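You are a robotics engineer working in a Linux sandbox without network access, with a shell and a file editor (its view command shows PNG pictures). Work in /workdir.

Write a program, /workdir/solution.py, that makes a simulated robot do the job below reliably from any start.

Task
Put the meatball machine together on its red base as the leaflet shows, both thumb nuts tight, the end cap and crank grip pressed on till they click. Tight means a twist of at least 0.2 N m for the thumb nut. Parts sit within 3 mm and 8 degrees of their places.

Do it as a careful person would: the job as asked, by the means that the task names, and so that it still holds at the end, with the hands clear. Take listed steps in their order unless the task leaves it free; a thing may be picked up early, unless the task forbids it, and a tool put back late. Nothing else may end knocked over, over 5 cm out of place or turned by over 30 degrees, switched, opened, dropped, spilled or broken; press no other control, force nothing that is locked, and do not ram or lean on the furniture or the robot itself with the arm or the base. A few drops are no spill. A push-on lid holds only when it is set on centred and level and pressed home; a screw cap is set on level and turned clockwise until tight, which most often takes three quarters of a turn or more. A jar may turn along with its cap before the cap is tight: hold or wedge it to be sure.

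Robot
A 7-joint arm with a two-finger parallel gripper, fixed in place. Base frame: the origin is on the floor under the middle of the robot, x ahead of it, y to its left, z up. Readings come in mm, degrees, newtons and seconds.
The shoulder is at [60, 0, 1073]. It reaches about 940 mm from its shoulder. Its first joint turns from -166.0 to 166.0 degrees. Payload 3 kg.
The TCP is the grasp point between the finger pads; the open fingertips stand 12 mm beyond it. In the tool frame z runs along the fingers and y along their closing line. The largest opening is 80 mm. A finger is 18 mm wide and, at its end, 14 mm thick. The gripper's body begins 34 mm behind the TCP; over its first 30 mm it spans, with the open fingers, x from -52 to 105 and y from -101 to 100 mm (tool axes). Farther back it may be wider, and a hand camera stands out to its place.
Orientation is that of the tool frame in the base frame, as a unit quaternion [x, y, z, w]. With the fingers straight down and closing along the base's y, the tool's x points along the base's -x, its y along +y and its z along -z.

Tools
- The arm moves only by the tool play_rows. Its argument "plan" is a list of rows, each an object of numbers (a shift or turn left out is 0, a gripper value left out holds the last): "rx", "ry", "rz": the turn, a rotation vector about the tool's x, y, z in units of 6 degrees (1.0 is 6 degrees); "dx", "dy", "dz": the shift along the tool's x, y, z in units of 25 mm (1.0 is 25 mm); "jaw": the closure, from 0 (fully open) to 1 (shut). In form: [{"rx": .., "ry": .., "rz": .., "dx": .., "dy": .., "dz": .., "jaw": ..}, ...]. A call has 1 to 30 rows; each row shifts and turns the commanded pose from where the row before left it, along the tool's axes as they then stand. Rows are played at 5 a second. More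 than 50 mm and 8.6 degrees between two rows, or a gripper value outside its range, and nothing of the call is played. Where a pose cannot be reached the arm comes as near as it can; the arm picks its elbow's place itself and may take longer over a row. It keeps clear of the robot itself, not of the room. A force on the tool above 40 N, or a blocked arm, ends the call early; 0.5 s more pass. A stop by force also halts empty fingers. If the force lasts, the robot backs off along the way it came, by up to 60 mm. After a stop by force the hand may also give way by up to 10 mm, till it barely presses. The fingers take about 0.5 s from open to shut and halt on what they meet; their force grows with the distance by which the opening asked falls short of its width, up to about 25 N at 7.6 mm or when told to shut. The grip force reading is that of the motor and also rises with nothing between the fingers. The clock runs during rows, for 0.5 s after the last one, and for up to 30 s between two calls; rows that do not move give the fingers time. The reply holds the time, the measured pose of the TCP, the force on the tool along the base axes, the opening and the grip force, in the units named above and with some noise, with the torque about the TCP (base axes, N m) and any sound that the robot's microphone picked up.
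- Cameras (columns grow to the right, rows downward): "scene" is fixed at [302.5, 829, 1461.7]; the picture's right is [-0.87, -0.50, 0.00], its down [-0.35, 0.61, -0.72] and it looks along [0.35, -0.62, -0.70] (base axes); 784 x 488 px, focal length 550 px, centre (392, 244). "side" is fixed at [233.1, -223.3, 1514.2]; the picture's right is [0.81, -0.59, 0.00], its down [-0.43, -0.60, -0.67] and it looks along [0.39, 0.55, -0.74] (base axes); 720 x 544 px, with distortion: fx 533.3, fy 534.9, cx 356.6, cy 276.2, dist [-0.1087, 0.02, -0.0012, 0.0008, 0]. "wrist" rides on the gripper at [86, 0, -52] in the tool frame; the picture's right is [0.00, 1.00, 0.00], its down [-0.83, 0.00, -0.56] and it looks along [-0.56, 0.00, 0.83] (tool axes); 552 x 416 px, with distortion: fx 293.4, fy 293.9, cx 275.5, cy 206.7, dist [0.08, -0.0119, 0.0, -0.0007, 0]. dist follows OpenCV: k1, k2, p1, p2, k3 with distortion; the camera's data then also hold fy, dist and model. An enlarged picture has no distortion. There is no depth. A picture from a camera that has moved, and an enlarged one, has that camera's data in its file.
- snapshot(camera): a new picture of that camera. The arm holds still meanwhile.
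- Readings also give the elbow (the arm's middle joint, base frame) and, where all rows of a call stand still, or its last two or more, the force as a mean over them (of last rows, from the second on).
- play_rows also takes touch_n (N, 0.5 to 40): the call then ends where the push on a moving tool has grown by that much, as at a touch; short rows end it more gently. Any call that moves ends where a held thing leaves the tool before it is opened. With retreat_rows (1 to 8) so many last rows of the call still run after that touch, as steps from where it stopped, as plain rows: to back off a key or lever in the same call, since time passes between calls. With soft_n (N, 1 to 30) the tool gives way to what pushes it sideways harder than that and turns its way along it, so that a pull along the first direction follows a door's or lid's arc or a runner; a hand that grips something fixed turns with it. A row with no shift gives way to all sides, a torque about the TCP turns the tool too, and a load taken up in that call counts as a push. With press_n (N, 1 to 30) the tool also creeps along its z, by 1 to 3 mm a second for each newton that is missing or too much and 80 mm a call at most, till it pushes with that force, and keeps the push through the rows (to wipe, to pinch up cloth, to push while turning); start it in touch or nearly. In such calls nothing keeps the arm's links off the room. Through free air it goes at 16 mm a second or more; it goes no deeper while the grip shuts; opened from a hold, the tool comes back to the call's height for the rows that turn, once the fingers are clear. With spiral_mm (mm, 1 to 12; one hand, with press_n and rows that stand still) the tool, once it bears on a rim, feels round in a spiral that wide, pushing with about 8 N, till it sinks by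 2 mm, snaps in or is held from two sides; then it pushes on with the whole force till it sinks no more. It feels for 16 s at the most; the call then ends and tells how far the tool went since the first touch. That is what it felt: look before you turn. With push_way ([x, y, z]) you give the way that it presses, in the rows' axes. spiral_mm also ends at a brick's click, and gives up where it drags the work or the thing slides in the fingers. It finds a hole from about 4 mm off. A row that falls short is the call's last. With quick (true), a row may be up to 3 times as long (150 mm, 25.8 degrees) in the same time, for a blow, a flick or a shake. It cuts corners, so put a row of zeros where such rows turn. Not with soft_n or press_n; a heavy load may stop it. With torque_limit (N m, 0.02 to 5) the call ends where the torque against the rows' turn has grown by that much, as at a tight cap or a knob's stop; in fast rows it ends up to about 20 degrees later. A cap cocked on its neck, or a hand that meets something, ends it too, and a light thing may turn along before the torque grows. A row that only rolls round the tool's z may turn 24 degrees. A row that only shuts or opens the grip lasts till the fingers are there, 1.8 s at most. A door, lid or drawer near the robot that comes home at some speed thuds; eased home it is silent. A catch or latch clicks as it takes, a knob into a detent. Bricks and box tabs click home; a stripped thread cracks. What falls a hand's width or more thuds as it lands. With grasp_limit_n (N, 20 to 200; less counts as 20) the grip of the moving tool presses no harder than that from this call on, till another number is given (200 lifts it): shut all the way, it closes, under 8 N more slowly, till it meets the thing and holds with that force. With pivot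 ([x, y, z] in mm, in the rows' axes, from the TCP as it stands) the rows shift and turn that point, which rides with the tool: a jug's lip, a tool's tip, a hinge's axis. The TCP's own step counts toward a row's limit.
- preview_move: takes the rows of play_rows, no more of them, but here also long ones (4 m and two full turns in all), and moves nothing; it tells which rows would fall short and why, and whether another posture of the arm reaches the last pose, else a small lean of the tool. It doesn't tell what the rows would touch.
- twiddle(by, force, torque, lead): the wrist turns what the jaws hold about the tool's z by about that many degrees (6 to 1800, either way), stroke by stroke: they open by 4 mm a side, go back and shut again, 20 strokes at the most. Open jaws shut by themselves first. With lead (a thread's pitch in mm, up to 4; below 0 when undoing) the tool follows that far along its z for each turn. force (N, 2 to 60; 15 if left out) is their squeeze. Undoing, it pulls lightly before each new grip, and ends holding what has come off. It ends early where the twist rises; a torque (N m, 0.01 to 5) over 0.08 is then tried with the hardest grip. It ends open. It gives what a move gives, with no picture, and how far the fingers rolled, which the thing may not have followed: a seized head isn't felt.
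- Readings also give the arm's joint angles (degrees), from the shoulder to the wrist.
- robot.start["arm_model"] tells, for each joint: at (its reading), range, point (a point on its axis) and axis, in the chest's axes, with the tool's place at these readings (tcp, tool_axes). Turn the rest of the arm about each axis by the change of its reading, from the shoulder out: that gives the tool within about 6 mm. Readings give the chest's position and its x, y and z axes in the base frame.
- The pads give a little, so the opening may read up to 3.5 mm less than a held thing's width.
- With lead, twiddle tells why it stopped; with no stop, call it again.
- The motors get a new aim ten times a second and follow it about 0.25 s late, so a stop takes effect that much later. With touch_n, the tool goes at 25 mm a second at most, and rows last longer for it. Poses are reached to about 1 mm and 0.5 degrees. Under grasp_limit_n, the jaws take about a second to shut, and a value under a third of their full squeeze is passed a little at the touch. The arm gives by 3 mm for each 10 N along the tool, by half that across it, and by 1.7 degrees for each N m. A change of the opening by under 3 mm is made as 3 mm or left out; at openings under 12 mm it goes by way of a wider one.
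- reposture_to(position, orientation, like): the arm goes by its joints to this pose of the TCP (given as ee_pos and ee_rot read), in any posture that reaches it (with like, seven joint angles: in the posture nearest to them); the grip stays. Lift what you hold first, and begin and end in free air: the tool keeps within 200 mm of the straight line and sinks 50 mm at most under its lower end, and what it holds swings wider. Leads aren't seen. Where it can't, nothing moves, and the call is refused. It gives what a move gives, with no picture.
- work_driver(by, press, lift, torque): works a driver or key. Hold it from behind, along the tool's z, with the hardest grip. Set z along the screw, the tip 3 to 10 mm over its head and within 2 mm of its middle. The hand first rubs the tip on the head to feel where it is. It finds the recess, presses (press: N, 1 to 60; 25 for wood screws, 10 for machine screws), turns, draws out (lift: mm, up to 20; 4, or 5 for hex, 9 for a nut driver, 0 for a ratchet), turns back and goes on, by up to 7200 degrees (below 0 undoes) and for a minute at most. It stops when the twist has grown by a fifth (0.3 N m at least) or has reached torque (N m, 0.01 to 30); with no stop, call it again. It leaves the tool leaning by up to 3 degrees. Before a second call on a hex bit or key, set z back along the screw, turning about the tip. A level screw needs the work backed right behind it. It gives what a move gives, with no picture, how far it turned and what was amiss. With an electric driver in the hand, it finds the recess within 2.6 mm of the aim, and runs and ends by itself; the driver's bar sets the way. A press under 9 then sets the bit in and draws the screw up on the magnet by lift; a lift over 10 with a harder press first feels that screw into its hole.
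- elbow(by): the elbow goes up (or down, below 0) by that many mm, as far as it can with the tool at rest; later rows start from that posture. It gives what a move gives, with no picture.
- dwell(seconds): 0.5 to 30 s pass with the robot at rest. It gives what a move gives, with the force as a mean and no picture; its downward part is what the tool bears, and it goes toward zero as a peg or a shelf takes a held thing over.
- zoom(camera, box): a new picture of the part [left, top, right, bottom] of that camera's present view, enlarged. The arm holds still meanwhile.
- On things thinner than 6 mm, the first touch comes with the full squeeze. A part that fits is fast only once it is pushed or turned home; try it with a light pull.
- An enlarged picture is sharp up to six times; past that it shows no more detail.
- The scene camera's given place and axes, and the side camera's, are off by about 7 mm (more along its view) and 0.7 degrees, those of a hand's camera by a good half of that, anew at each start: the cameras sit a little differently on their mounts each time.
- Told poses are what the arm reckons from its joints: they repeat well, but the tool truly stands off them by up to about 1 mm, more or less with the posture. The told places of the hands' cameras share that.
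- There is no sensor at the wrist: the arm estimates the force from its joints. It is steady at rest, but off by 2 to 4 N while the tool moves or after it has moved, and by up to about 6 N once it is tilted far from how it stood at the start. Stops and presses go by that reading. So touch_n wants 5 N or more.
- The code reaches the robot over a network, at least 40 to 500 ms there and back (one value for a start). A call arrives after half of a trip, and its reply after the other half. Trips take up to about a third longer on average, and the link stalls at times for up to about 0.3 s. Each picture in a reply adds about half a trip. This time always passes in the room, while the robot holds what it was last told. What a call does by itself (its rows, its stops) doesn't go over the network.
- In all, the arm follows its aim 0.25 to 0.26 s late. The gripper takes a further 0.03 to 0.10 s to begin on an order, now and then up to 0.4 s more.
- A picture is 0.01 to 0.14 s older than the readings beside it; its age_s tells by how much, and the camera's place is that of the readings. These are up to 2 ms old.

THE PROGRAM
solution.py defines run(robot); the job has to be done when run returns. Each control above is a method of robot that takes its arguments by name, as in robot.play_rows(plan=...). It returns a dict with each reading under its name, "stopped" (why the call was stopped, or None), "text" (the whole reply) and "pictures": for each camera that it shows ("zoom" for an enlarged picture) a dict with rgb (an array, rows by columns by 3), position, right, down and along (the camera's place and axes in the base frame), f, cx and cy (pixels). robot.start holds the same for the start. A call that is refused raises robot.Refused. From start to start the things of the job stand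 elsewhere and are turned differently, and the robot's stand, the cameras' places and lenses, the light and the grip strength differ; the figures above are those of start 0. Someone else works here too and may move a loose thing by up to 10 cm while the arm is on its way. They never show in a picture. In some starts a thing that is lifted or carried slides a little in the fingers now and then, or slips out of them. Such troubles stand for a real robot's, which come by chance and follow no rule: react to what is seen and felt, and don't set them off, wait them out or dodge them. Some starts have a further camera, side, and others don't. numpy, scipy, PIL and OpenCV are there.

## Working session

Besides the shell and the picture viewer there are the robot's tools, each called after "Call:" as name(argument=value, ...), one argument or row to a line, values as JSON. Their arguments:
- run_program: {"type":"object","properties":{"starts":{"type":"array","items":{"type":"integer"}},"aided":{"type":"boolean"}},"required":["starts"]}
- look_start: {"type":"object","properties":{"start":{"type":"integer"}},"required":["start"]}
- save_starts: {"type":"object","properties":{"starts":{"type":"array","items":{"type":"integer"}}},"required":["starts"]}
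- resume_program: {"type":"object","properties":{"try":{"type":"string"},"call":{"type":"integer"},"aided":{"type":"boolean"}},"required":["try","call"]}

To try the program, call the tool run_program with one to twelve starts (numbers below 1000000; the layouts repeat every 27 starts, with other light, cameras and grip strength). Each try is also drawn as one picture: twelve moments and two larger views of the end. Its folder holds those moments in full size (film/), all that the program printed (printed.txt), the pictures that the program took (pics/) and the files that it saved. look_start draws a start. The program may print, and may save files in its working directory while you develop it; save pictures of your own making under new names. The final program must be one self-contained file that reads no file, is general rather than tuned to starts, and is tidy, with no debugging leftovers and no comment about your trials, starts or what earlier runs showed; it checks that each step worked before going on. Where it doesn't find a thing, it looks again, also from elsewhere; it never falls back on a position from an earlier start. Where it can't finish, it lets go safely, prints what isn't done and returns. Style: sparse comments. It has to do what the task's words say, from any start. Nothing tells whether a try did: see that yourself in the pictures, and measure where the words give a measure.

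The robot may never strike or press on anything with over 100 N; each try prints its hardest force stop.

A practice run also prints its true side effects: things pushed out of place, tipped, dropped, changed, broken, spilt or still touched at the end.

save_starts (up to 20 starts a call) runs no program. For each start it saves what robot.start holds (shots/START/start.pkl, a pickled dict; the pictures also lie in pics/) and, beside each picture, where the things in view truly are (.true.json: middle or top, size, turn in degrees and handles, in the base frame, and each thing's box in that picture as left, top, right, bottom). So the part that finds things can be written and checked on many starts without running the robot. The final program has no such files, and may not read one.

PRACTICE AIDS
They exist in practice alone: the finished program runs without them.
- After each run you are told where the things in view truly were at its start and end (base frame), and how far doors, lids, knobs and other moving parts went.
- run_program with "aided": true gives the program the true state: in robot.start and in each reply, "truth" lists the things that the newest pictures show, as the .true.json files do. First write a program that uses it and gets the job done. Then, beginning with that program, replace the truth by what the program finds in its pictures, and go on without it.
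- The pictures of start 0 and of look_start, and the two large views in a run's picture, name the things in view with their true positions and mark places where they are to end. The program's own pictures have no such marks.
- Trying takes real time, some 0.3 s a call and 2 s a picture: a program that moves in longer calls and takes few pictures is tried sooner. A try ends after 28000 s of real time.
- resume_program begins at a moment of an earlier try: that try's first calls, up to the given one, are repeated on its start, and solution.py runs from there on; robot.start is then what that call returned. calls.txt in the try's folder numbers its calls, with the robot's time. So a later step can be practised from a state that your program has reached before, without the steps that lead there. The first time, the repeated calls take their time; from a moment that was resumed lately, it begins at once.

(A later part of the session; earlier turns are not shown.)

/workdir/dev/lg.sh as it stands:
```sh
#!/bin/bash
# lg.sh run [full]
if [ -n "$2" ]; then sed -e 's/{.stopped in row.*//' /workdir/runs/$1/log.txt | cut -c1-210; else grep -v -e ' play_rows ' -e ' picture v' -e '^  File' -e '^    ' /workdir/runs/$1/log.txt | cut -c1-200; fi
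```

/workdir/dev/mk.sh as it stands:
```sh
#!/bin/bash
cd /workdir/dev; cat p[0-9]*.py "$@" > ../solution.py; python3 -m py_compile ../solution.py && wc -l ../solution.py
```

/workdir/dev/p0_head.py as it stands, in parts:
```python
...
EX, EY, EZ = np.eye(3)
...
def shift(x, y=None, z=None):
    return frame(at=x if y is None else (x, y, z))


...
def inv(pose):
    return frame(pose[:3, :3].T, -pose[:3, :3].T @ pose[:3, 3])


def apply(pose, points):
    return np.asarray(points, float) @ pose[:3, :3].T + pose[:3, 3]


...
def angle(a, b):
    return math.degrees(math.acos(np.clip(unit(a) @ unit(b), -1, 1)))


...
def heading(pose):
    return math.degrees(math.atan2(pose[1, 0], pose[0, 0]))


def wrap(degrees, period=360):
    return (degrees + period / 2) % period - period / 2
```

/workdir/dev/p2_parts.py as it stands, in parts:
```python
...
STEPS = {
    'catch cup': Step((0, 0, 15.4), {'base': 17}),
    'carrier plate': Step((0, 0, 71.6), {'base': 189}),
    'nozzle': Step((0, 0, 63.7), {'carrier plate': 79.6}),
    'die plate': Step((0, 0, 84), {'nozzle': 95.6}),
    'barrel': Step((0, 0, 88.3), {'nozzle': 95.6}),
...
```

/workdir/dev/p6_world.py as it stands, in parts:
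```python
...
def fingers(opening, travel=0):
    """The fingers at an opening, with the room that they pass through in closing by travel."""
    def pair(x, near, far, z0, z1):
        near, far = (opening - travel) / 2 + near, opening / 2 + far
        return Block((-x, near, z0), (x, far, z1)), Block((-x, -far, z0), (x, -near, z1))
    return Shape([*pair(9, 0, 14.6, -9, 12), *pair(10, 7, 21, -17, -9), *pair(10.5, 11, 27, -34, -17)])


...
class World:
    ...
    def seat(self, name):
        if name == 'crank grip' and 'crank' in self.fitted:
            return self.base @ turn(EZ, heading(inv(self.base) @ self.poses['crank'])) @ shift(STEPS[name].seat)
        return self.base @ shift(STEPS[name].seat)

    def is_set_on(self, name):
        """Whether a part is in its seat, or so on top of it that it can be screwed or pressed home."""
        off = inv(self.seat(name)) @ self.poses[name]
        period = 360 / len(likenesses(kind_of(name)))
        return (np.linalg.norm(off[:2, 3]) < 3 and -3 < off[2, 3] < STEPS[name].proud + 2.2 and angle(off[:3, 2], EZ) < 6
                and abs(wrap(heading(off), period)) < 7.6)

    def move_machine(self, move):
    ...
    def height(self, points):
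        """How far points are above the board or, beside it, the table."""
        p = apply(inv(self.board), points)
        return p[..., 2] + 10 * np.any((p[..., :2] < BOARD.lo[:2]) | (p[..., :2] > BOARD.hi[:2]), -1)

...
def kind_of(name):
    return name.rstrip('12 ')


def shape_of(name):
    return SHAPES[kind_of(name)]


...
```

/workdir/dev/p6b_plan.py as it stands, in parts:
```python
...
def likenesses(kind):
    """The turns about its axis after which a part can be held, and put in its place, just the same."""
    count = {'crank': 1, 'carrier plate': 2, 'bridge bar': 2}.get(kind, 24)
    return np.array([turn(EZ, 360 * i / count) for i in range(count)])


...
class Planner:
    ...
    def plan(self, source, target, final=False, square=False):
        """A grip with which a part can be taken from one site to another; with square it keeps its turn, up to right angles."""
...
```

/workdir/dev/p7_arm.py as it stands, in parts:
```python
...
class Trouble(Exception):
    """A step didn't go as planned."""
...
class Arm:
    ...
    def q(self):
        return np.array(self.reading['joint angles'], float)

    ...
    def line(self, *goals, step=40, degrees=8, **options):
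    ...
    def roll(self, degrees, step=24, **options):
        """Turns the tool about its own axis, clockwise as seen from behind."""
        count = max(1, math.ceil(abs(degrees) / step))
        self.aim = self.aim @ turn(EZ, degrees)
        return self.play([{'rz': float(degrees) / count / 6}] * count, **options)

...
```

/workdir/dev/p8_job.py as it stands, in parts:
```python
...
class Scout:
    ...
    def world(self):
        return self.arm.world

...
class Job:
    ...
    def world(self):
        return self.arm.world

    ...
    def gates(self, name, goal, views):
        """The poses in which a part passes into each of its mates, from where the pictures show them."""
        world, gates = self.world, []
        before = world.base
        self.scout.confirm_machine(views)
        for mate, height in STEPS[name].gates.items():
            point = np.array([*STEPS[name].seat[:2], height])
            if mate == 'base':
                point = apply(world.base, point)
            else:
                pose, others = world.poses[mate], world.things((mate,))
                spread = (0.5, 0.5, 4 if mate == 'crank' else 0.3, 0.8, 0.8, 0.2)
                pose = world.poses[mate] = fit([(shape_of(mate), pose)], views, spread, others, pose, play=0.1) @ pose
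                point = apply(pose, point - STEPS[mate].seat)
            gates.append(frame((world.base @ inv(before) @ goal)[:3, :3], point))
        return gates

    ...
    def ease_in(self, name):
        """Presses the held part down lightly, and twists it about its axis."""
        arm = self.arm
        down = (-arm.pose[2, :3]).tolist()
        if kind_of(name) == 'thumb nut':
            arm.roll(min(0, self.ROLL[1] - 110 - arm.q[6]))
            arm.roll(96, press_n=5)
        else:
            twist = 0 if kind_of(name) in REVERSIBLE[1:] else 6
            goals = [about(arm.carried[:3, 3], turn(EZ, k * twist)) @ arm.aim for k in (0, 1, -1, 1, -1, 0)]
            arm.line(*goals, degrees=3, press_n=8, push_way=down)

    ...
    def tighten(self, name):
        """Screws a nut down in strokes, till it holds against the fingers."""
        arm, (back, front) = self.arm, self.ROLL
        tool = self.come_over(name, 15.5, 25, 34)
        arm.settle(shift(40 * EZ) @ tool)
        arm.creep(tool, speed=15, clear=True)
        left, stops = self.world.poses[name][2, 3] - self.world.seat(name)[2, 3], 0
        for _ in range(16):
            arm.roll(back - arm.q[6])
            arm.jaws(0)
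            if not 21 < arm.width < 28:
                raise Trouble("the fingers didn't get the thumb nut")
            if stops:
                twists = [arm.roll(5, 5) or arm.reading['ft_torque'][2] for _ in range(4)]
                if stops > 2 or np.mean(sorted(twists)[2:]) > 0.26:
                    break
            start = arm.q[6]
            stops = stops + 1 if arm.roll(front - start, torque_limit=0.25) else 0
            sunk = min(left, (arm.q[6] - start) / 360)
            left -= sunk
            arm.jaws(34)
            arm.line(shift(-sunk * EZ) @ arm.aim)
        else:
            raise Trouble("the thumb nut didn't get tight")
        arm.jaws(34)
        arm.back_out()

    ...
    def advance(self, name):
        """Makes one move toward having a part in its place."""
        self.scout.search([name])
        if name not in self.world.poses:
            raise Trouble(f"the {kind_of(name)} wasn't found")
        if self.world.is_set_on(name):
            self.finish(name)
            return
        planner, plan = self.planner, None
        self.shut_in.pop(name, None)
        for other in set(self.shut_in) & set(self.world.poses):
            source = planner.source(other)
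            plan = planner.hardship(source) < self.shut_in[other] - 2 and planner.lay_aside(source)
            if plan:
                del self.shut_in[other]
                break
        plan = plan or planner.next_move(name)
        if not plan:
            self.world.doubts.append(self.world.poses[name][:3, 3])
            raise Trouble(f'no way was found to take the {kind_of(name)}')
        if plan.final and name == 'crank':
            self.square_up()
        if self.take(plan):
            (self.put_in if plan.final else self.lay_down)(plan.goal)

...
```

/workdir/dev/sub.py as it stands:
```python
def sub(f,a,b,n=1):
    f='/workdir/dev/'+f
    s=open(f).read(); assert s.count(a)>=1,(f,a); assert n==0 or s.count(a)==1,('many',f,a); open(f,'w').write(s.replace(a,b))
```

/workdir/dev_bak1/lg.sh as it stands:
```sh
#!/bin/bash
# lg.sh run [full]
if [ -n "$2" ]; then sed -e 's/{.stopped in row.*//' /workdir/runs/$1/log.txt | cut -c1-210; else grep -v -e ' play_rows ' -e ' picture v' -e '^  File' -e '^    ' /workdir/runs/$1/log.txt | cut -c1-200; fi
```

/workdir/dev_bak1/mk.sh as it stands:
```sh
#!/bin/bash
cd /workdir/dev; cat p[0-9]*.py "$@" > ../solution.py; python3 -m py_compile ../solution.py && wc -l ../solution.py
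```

View /workdir/runs/015_start5/film.png

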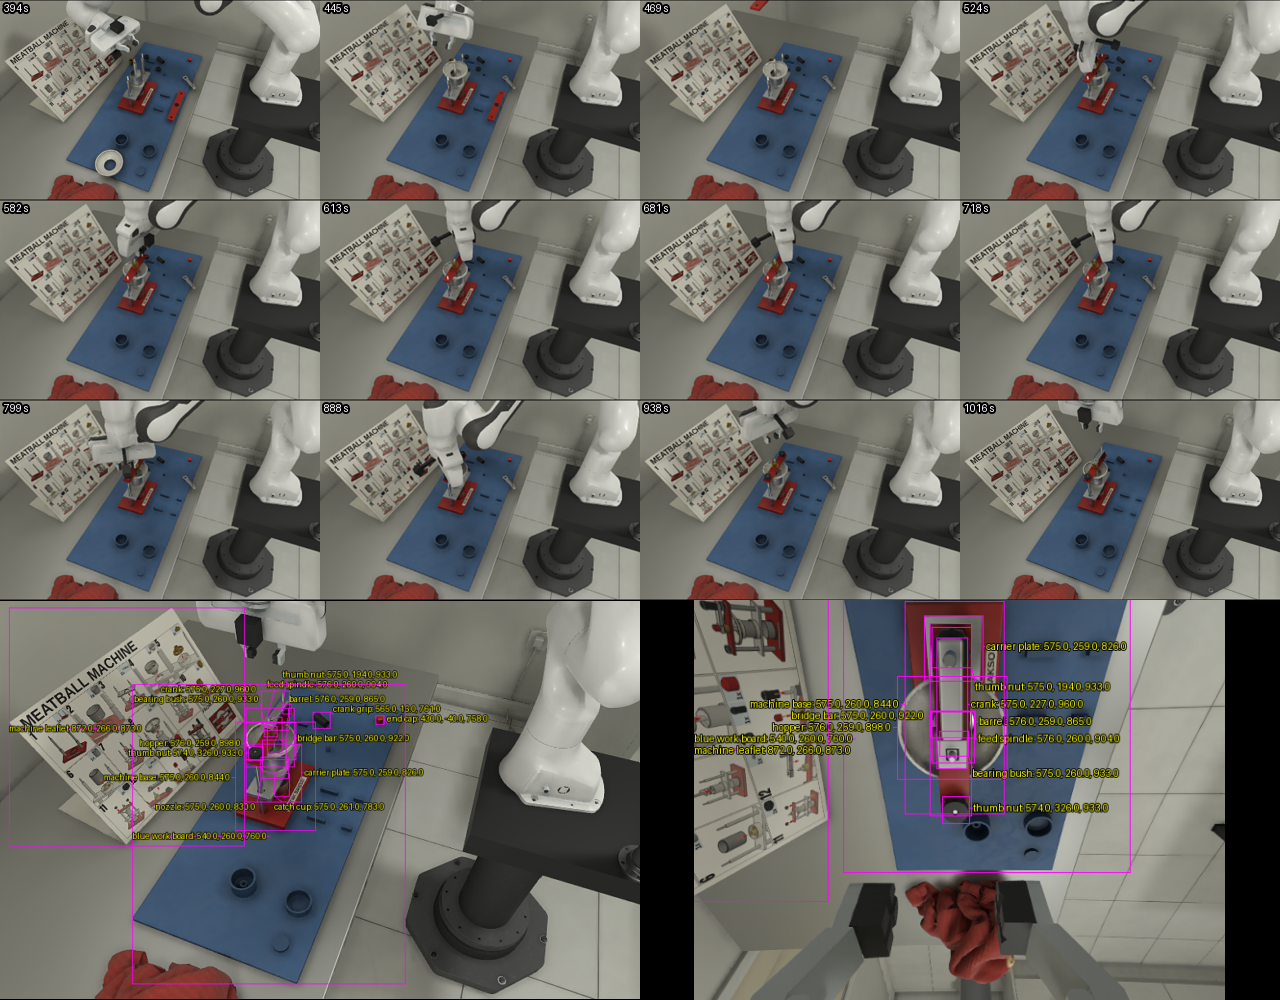

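```bash
cd /workdir && dev/lg.sh 015_start5 f | sed -n '231,345p' | cut -c1-180 | sed -e 's/play_rows/pr/' -e "s/{'dq.*//"
```

```text
[457 884s/1821]     pr 1 {} (-66.0 -0.0 190.9 | -0.1 0.1 yaw -150) F [ 1.2 -2.2 -0.6] Tz 0.14 w 34.6  
[458 888s/1824]     pr 12 {} (-65.9 -0.3 190.9 | 0.1 -0.3 yaw 137) F [-1.2 -1.4  0.4] Tz 0.01 w 34.6  
[459 889s/1829]     pr 1 {} (-65.8 -0.2 190.9 | 0.1 -0.3 yaw 137) F [-0.7 -1.2  0. ] Tz 0.08 w 25.1  
[460 892s/1848]     pr 12 {'torque_limit': 0.25} (-65.5 -0.3 190.6 | -0.3 0.2 yaw -28) F [ 0.7 -0.3 -0.4] Tz 0.07 w 24.7 stopped in row 8: the torque grew by the amount aske
[461 893s/1854]     pr 1 {} (-65.5 -0.3 190.6 | -0.3 0.2 yaw -28) F [ 1.   0.  -0.4] Tz -0.03 w 34.6  
[462 894s/1855]     pr 1 {} (-65.5 -0.3 190.6 | -0.3 0.2 yaw -28) F [ 1.   0.  -0.3] Tz -0.03 w 34.6  
[463 896s/1858]     pr 8 {} (-65.7 -0.2 190.3 | -0.3 0.3 yaw 142) F [ 0.3 -1.2  0.2] Tz -0.08 w 34.6  
[464 898s/1863]     pr 1 {} (-65.7 -0.3 190.4 | -0.2 0.2 yaw 142) F [ 0.1 -1.5  0.5] Tz -0.07 w 25.1  
[465 899s/1870]     pr 1 {} (-65.7 -0.3 190.4 | -0.2 0.2 yaw 137) F [-1.4 -2.5 -0.1] Tz 0.21 w 25.1  
[466 900s/1877]     pr 1 {} (-65.7 -0.4 190.4 | -0.3 0.3 yaw 132) F [-0.5 -0.4  0.1] Tz -0.18 w 25.1  
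[467 901s/1884]     pr 1 {} (-65.7 -0.4 190.4 | -0.2 0.2 yaw 127) F [-0.3 -1.6  0.2] Tz -0.09 w 24.7  
[468 902s/1891]     pr 1 {} (-65.7 -0.4 190.4 | -0.1 0.3 yaw 122) F [ 0.6 -2.   0.3] Tz 0.31 w 24.7  
[469 906s/1916]     pr 12 {'torque_limit': 0.25} (-65.1 0.3 190.2 | 0.0 0.2 yaw -150) F [-1.2 -3.5  0.2] Tz 0.28 w 24.7  
[470 907s/1922]     pr 1 {} (-66.3 -0.2 190.3 | 0.0 0.2 yaw -151) F [ 0.1 -1.9  0.1] Tz -0.07 w 34.6  
[471 908s/1923]     pr 1 {} (-66.2 -0.2 190.3 | 0.0 0.2 yaw -151) F [ 0.1 -1.8  0.1] Tz -0.06 w 34.6  
[472 911s/1925]     pr 12 {} (-66.0 -0.4 190.2 | -0.1 0.3 yaw 138) F [ 0.1 -2.5 -1.1] Tz -0.01 w 34.6  
[473 912s/1930]     pr 1 {} (-65.9 -0.3 190.1 | 0.0 0.2 yaw 137) F [ 0.2 -2.9 -1.1] Tz 0.08 w 25.1  
[474 914s/1944]     pr 12 {'torque_limit': 0.25} (-65.9 -0.2 190.2 | -0.1 0.5 yaw 84) F [ 0.2 -2.6  2. ] Tz -0.02 w 25.1 stopped in row 4: the torque grew by the amount aske
[475 915s/1949]     pr 1 {} (-66.0 -0.4 190.1 | -0.1 0.4 yaw 84) F [-1.2 -2.3  2. ] Tz 0.02 w 33.8  
[476 916s/1950]     pr 1 {} (-66.0 -0.4 190.1 | -0.1 0.4 yaw 84) F [-1.2 -2.3  2. ] Tz 0.02 w 33.8  
[477 918s/1952]     pr 3 {} (-65.9 -0.9 190.0 | -0.1 0.8 yaw 149) F [ 0.1 -0.5  1.3] Tz -0.03 w 33.8  
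[478 919s/1958]     pr 1 {} (-65.5 -0.6 189.9 | -0.1 0.7 yaw 148) F [ 1.5 -0.1  0.4] Tz 0.09 w 24.7  
[479 920s/1966]     pr 1 {} (-65.5 -0.7 190.0 | -0.1 0.4 yaw 144) F [ 0.7 -1.4  0.7] Tz 0.4 w 25.1  
[480 921s/1974]     pr 1 {} (-65.4 -0.8 190.0 | -0.2 0.4 yaw 138) F [ 1.4 -2.8 -1.4] Tz 0.35 w 25.1  
[481 922s/1981]     pr 1 {} (-65.4 -0.9 190.0 | -0.0 0.3 yaw 133) F [ 0.  -1.6  0.3] Tz 0.09 w 25.1  
[482 923s/1989]     pr 1 {} (-65.4 -0.9 190.0 | -0.0 0.3 yaw 128) F [ 0.9 -1.6  2.2] Tz 0.03 w 25.1  
[483 925s/1995]     pr 1 {} (-65.4 -0.9 190.0 | -0.0 0.3 yaw 128) F [ 0.9 -1.9  2.2] Tz -0.09 w 33.8  
[484 928s/1998]     pr 10 {'touch_n': 15} (-65.2 -1.4 237.0 | -0.1 0.3 yaw 128) F [-0.6 -1.5 -1.8] Tz -0.08 w 33.8  
[485 928s/1999]     picture v018 f 369
[485 928s/1999]   sight True 0.48/3505 moved [-0.5  0.2 -0.3] total [ 0.4 -0.2 -0.2] 0.4
[485 928s/1999]   INSPECT thumb nut 2 up -0.1 q 65 25 65 (-66.3 -0.1 175.6 | 0.9 -0.7 yaw 9) err [-0.3  0.5 -0.5] tilt 0 [([575.0, 194.0, 933.0], 57.0), ([574.0, 326.0, 933.0], 46.
[485 928s/1999] ADVANCE crank grip force 0.0
[486 932s/2004]     pr 1 {} (-64.8 -1.7 237.2 | 0.0 0.3 yaw 128) F [-0.7 -1.4 -1.8] Tz -0.08 w 23.9  
[487 938s/2011]     reposture_to 0 {} (-0.1 -0.1 309.1 | 0.2 0.0 yaw -120) F [-0.4 -0.7 -0.7] Tz -0.11 w 23.9  
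[488 939s/2012]     reposture_to 0 {} (-0.4 0.3 249.5 | 0.2 0.0 yaw -120) F [ 1.2 -2.1  1. ] Tz 0.04 w 23.9  
[489 939s/2013]     picture v019 f 320
[489 939s/2013]   sight True 0.50/3184 moved [ 0.3 -0.2  0.4] total [ 0.8 -0.4  0.2] 0.3
[489 939s/2013]   INSPECT feed spindle up -0.0 q 40 41 (1.0 -0.2 93.3 | -0.8 0.0 yaw -45) err [ 0.4 -0.3 -0.3] tilt 0 [([575.0, 260.0, 904.0], -135.0)]
[490 942s/2015]     pr 4 {'touch_n': 8} (-0.6 -0.2 231.3 | 0.2 0.0 yaw -120) F [-0.3 -1.5  1.4] Tz 0.25 w 23.9  
[491 942s/2016]     picture v020 f 1197
[492 944s/2018]     pr 2 {} (-0.9 -0.5 231.1 | 0.2 -0.0 yaw -133) F [ 0.6 -3.2 -0.5] Tz 0.09 w 23.9  
[493 947s/2020]     pr 8 {'touch_n': 8} (-0.9 0.1 209.3 | 0.1 -0.1 yaw -133) F [-0.1 -1.8  2.3] Tz 0.09 w 23.9  
[494 948s/2024]     pr 1 {} (-1.0 0.2 209.5 | 0.1 -0.1 yaw -133) F [ 0.  -1.6  2.3] Tz 0.09 w 6.8  
[495 950s/2039]     pr 6 {} (-0.8 -0.6 209.3 | 0.2 0.1 yaw -90) F [-1.1 -2.5  0.5] Tz -0.01 w 6.8  
[496 951s/2045]     pr 1 {} (-0.7 -0.6 209.3 | 0.2 0.1 yaw -90) F [-1.  -2.4  0.4] Tz -0.02 w 23.9  
[497 953s/2047]     pr 5 {'touch_n': 8} (-0.8 -0.7 231.3 | 0.2 -0.0 yaw -90) F [-0.1 -1.2 -1.6] Tz -0.09 w 23.9  
[498 953s/2048]     picture v021 f 1124
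[499 955s/2050]     pr 4 {'touch_n': 15} (-0.9 -0.6 249.0 | 0.2 0.1 yaw -90) F [ 0.3 -1.7 -2.4] Tz -0.03 w 23.9  
[499 955s/2050]   SQUARED (0.9 0.1 93.3 | -0.8 0.0 yaw -89)
[499 955s/2050]   TAKE crank final cost 3.7 w 21.6 open 36 tau 0 (169.9 -160.4 -1.4 | -0.7 0.6 yaw -129) q [ 16.  -3.  -1. 162.  -2.  21.  55.]
[500 957s/2051]     pr 1 {} (-0.9 -0.6 248.8 | 0.2 0.1 yaw -90) F [ 0.2 -1.6 -2.4] Tz -0.04 w 36.1  
[501 959s/2053]     reposture_to 0 {} (164.5 -165.2 231.3 | 0.7 -0.6 yaw -129) F [1.5 0.  0.4] Tz 0.0 w 36.1  
[502 961s/2055]     reposture_to 0 {} (164.3 -164.8 101.7 | 0.8 -0.6 yaw -129) F [ 1.2 -2.2  1.3] Tz 0.16 w 36.1  
[503 961s/2056]     picture v022 f 547
[503 961s/2056]   resting 71 70 70 (169.8 -160.9 -0.7 | 0.0 -0.1 yaw -129) err [0.5 0.3 0.1] tilt 1
[504 965s/2059]     pr 12 {'touch_n': 8} (165.7 -166.0 44.6 | 0.1 0.0 yaw -129) F [0.3 0.  2. ] Tz 0.04 w 36.1  
[505 965s/2060]     picture v023 f 384
[505 965s/2060]   resting 70 68 64 (169.7 -160.9 -0.5 | 0.0 -0.1 yaw -129) err [0.3 0.3 0.3] tilt 1
[506 966s/2061]     pr 1 {'touch_n': 8} (165.7 -166.3 40.7 | 0.1 0.0 yaw -129) F [-0.3 -3.   1.4] Tz 0.08 w 36.1  
[507 969s/2063]     pr 8 {'touch_n': 8} (165.8 -166.4 17.2 | 0.1 0.0 yaw -129) F [ 0.2 -2.9  0.7] Tz 0.03 w 36.1  
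[508 970s/2067]     pr 1 {} (165.8 -166.5 17.1 | 0.1 0.0 yaw -129) F [ 0.2 -2.9  0.7] Tz 0.03 w 20.9  
[509 973s/2075]     pr 11 {'touch_n': 15} (165.8 -166.3 67.6 | 0.1 0.0 yaw -129) F [-0.1 -1.2 -1.1] Tz -0.05 w 20.9  
[509 973s/2075]   grasped w 20.9 force 30.6
[510 973s/2076]     picture v024 f 344
[510 973s/2076]   hold q 58 59 moved [ 0.1  0.8 -0.2] rot [-0.3  1.   0.4] (169.5 -160.8 49.8 | 0.8 0.6 yaw -130) err [ 0.1 -0.1  1.1] tilt 1
[511 976s/2079]     reposture_to 0 {} (166.2 -167.4 127.4 | 0.1 0.0 yaw -129) F [-1.4 -1.4 -0.7] Tz 0.03 w 20.9  
[512 979s/2085]     reposture_to 0 {} (6.7 -0.0 305.0 | -0.8 0.2 yaw 0) F [-0.6 -1.6  0.3] Tz -0.03 w 20.9  
[513 981s/2086]     reposture_to 0 {} (6.5 0.3 245.3 | -0.8 0.4 yaw 0) F [-0.3 -2.2  1.7] Tz -0.01 w 20.9  
[513 981s/2086]   brought, open 36 (6.5 0.3 245.3 | -0.8 0.4 yaw 0) q [ 22.   9.   4. 119.   0.  52. -65.]
[514 981s/2087]     picture v025 f 305
[514 981s/2087]   hold q 38 58 moved [-0.2 -1.7  0.5] rot [-0.1 -1.  -0.1] (-0.9 1.4 227.6 | 0.8 -0.0 yaw -0) err [-0.   0.6  0.7] tilt 2
[514 981s/2088]   sight True 0.62/1560 moved [0.6 1.3 0.3] total [1.3 0.9 0.5] 0.0
[514 981s/2088]   gates (-0.9 -0.2 213.3 | -0.0 -0.0 yaw 0)
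[515 983s/2091]     pr 2 {'touch_n': 8} (6.6 -1.7 237.9 | -0.1 0.6 yaw 0) F [-1.8 -2.8  0.1] Tz 0.04 w 20.9  
[516 983s/2092]     picture v026 f 318
[516 983s/2092]   hold q 59 59 moved [-0.3  0.4  0.1] rot [-0.1 -0.   0.1] (-0.7 -0.9 220.0 | 0.1 -0.2 yaw -0) err [-0.5  0.2  0.8] tilt 1
[516 983s/2093]   sight True 0.61/3096 moved [-0.1 -0.1  0. ] total [1.2 0.9 0.6] -0.0
[516 983s/2093]   gates (-1.0 -0.6 213.3 | -0.0 -0.0 yaw 0)
[517 987s/2098]     pr 6 {'touch_n': 8} (6.6 -1.5 226.8 | -0.1 0.5 yaw 0) F [ 0.1 -1.8  0.8] Tz 0.06 w 20.9  
[518 988s/2100]     pr 3 {'touch_n': 8} (6.4 -1.1 217.4 | -0.1 0.6 yaw 0) F [ 0.6 -3.1  2.7] Tz 0.02 w 20.9  
[519 990s/2107]     pr 5 {'touch_n': 8} (6.4 -0.7 211.8 | -0.1 0.6 yaw 0) F [-0.5 -1.7  6.8] Tz -0.02 w 20.9  
[519 990s/2107]   LOWER short 0.6 (-1.0 0.1 193.9 | 0.1 -0.2 yaw -0)
[520 992s/2116]     pr 1 {} (6.4 -0.8 211.8 | -0.1 0.6 yaw 0) F [ 0.9 -0.9  1.8] Tz -0.03 w 36.1  
[521 994s/2118]     pr 8 {'touch_n': 8} (6.5 -0.8 245.0 | -0.1 0.6 yaw 0) F [-0.3 -1.5 -0.7] Tz -0.1 w 36.1  
[522 994s/2119]     picture v027 f 305
[522 994s/2120]   sight True 0.59/2181 moved [-0.3 -0.2 -0.3] total [0.9 0.7 0.2] 0.2
[522 994s/2120]   INSPECT crank up 2.9 q 60 67 (0.7 0.2 196.2 | 2.8 -0.5 yaw -0) err [0.3 1.1 2.2] tilt 5 [([575.0, 227.0, 960.0], -90.0)]
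[522 994s/2120] ADVANCE crank grip force 0.0
[522 994s/2120]   TROUBLE in square_up the hand can't get over the feed spindle
[522 994s/2120]   TROUBLE in advance the hand can't get over the feed spindle
[522 994s/2120] RECOVER
[523 997s/2122]     dwell 0 {'seconds': 0.5} (6.8 -0.7 245.2 | -0.1 0.7 yaw -0) F [-0.3 -1.5 -1. ] Tz -0.09 w 36.1  
[523 997s/2122] ADVANCE crank grip force 0.1
[523 997s/2122]   TROUBLE in square_up the hand can't get over the feed spindle
[523 997s/2122]   TROUBLE in advance the hand can't get over the feed spindle
[523 997s/2122] RECOVER
[524 998s/2123]     dwell 0 {'seconds': 0.5} (6.8 -0.7 245.2 | -0.1 0.7 yaw -0) F [-0.3 -1.6 -0.9] Tz -0.1 w 36.1  
[524 998s/2123] ADVANCE crank grip force 0.1
[524 998s/2123]   TROUBLE in square_up the hand can't get over the feed spindle
[524 998s/2123]   TROUBLE in advance the hand can't get over the feed spindle
[524 998s/2123] RECOVER
[525 1000s/2124]     dwell 0 {'seconds': 0.5} (6.8 -0.7 245.2 | -0.1 0.7 yaw -0) F [-0.3 -1.6 -0.9] Tz -0.09 w 36.1  
[525 1000s/2124] ADVANCE crank grip force 0.1
[525 1000s/2124]   TROUBLE in square_up the hand can't get over the feed spindle
[525 1000s/2124]   TROUBLE in advance the hand can't get over the feed spindle
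[525 1000s/2124] RECOVER
[526 1001s/2125]     dwell 0 {'seconds': 0.5} (6.8 -0.7 245.3 | -0.1 0.7 yaw -0) F [-0.2 -1.6 -0.9] Tz -0.1 w 36.1  
[526 1001s/2126] ADVANCE crank grip force 0.0
[526 1001s/2126]   TROUBLE in square_up the hand can't get over the feed spindle
[526 1001s/2126]   TROUBLE in advance the hand can't get over the feed spindle
[526 1001s/2126] RECOVER
[527 1003s/2127]     dwell 0 {'seconds': 0.5} (6.8 -0.7 245.2 | -0.1 0.7 yaw -0) F [-0.2 -1.6 -0.9] Tz -0.1 w 36.1  
[527 1003s/2127] ADVANCE crank grip force 0.1
[527 1003s/2127]   TROUBLE in square_up the hand can't get over the feed spindle
[527 1003s/2127]   TROUBLE in advance the hand can't get over the feed spindle
```

```bash
cd /workdir/dev && python3 - <<'EOF'
from sub import sub
sub('p6_world.py','''        off = inv(self.seat(name)) @ self.poses[name]
        period = 360 / len(likenesses(kind_of(name)))
        return (np.linalg.norm(off[:2, 3]) < 3 and -3 < off[2, 3] < STEPS[name].proud + 2.2 and angle(off[:3, 2], EZ) < 6
                and abs(wrap(heading(off), period)) < 7.6)
''','''        off, middle = inv(self.seat(name)) @ self.poses[name], shape_of(name).middle
        x, y, z = apply(off, middle) - middle
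        turned = abs(wrap(heading(off), 360 / len(likenesses(kind_of(name)))))
        return math.hypot(x, y) < 3.5 and -3 < z < STEPS[name].proud + 2.2 and max(angle(off[:3, 2], EZ), turned) < 7.6
''')
sub('p8_job.py','''            arm.roll(min(0, self.ROLL[1] - 110 - arm.q[6]))
            arm.roll(96, press_n=5)
''','''            arm.roll(min(0, self.ROLL[1] - 200 - arm.q[6]))
            arm.roll(192, press_n=6)
''')
sub('p8_job.py','''            if stops:
                twists = [arm.roll(5, 5) or arm.reading['ft_torque'][2] for _ in range(4)]
                if stops > 2 or np.mean(sorted(twists)[2:]) > 0.26:
                    break
            start = arm.q[6]
            stops = stops + 1 if arm.roll(front - start, torque_limit=0.25) else 0
''','''            start = arm.q[6]
            stops = stops + 1 if arm.roll(front - start, torque_limit=0.25) else 0
            if stops == 3:
                arm.roll(min(35, front - arm.q[6]), 5)
                break
''')
sub('p8_job.py','''            arm.line(shift(-sunk * EZ) @ arm.aim)
        else:
            raise Trouble("the thumb nut didn't get tight")
''','''            arm.line(shift(-sunk * EZ) @ arm.aim)
''')
sub('p8_job.py','''"""Screws a nut down in strokes, till it holds against the fingers."""''','''"""Screws a nut down in strokes, till three in a row end at the torque asked for."""''')
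sub('p8_job.py',"if plan.final and name == 'crank':","if plan.final and name == 'crank' and self.world.height(self.world.poses[name][:3, 3]) < 100:")
sub('p8_job.py',"spread = (0.5, 0.5, 4 if mate == 'crank' else 0.3, 0.8, 0.8, 0.2)","spread = (2, 3, 4, 0.8, 0.8, 1) if mate == 'crank' else (0.5, 0.5, 0.3, 0.8, 0.8, 0.2)")
EOF
./mk.sh d_log.py; rm /workdir/runs/015_start5/state052[3-9].pkl /workdir/runs/015_start5/state053*.pkl; ls /workdir/runs/015_start5/state*; grep "^522 " /workdir/runs/015_start5/calls.txt
```

```text
2249 ../solution.py
/workdir/runs/015_start5/state0278.pkl
/workdir/runs/015_start5/state0309.pkl
/workdir/runs/015_start5/state0394.pkl
/workdir/runs/015_start5/state0418.pkl
/workdir/runs/015_start5/state0485.pkl
/workdir/runs/015_start5/state0522.pkl
522 994.6 s zoom
```

Call:
resume_program(
  try="015_start5",
  call=522,
  aided=true,
)

```text
start 5: the program ran to its end; ended at 1478 s after 340 calls; force stops 1, the hardest at 46 N; side effects: none; picture: runs/016_start5/film.png
truly, at the start (base frame, mm): catch cup middle [358.0, 389.0, 762.0], turned 106.0 degrees; carrier plate middle [468.0, 260.0, 766.0], turned -90.0 degrees; nozzle middle [430.0, 490.0, 768.0], turned -90.0 degrees; die plate middle [650.0, 438.0, 759.0], turned 82.0 degrees; barrel middle [354.0, 509.0, 766.0], turned -37.0 degrees; feed spindle middle [563.0, 420.0, 765.0], turned 143.0 degrees; hopper middle [538.0, 586.0, 765.0], turned -174.0 degrees; bridge bar middle [402.0, 260.0, 766.0], turned -90.0 degrees; bearing bush middle [691.0, 82.0, 762.0], turned -157.0 degrees; crank middle [390.0, 109.0, 767.0], turned 141.0 degrees; thumb nut middle [552.0, 78.0, 757.0], turned 101.0 degrees; thumb nut middle [638.0, 17.0, 757.0], turned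 123.0 degrees; end cap middle [430.0, -40.0, 758.0], turned -90.0 degrees; crank grip middle [564.0, 16.0, 761.0], turned 66.0 degrees; machine base middle [575.0, 260.0, 844.0], turned -90.0 degrees; blue work board middle [540.0, 260.0, 760.0], turned -90.0 degrees
truly, at the end (base frame, mm): catch cup middle [575.0, 261.0, 783.0], turned 177.0 degrees; carrier plate middle [575.0, 260.0, 826.0], turned 90.0 degrees; nozzle middle [576.0, 261.0, 830.0], turned -135.0 degrees; barrel middle [576.0, 261.0, 865.0], turned 9.0 degrees; feed spindle middle [575.0, 260.0, 904.0], turned -114.0 degrees; hopper middle [577.0, 261.0, 898.0], turned -34.0 degrees; bridge bar middle [575.0, 260.0, 922.0], turned 90.0 degrees; bearing bush middle [575.0, 260.0, 932.0], turned -113.0 degrees; crank middle [560.0, 229.0, 955.0], turned -114.0 degrees; thumb nut middle [575.0, 194.0, 933.0], turned 57.0 degrees; thumb nut middle [574.0, 326.0, 933.0], turned 46.0 degrees; end cap middle [577.0, 245.0, 904.0], turned 129.0 degrees; crank grip middle [571.0, 68.0, 761.0], turned -9.0 degrees; machine base middle [575.0, 260.0, 844.0], turned -90.0 degrees; blue work board middle [540.0, 260.0, 760.0], turned -90.0 degrees
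crank grip: the crank grip isn't seen in its place
crank grip: the fingers met something at the crank grip
crank grip: the machine has moved
crank grip: the machine has moved
crank grip: the machine has moved
crank grip: the machine has moved

    score = sum(c.scores(SHAPES[kind], some, places) for c in seeing) / (len(seeing) + 0.3)
                ~~~~~~~~^^^^^^^^^^^^^^^^^^^^^^^^^^^^
  File "solution.py", line 788, in scores
    windows = np.lib.stride_tricks.sliding_window_view(self.coloured, size[::-1], (1, 2))
    raise ValueError(
        'window shape cannot be larger than input array shape')
ValueError: window shape cannot be larger than input array shape

fitted 13 robot 1476 s, real 2390 s
```

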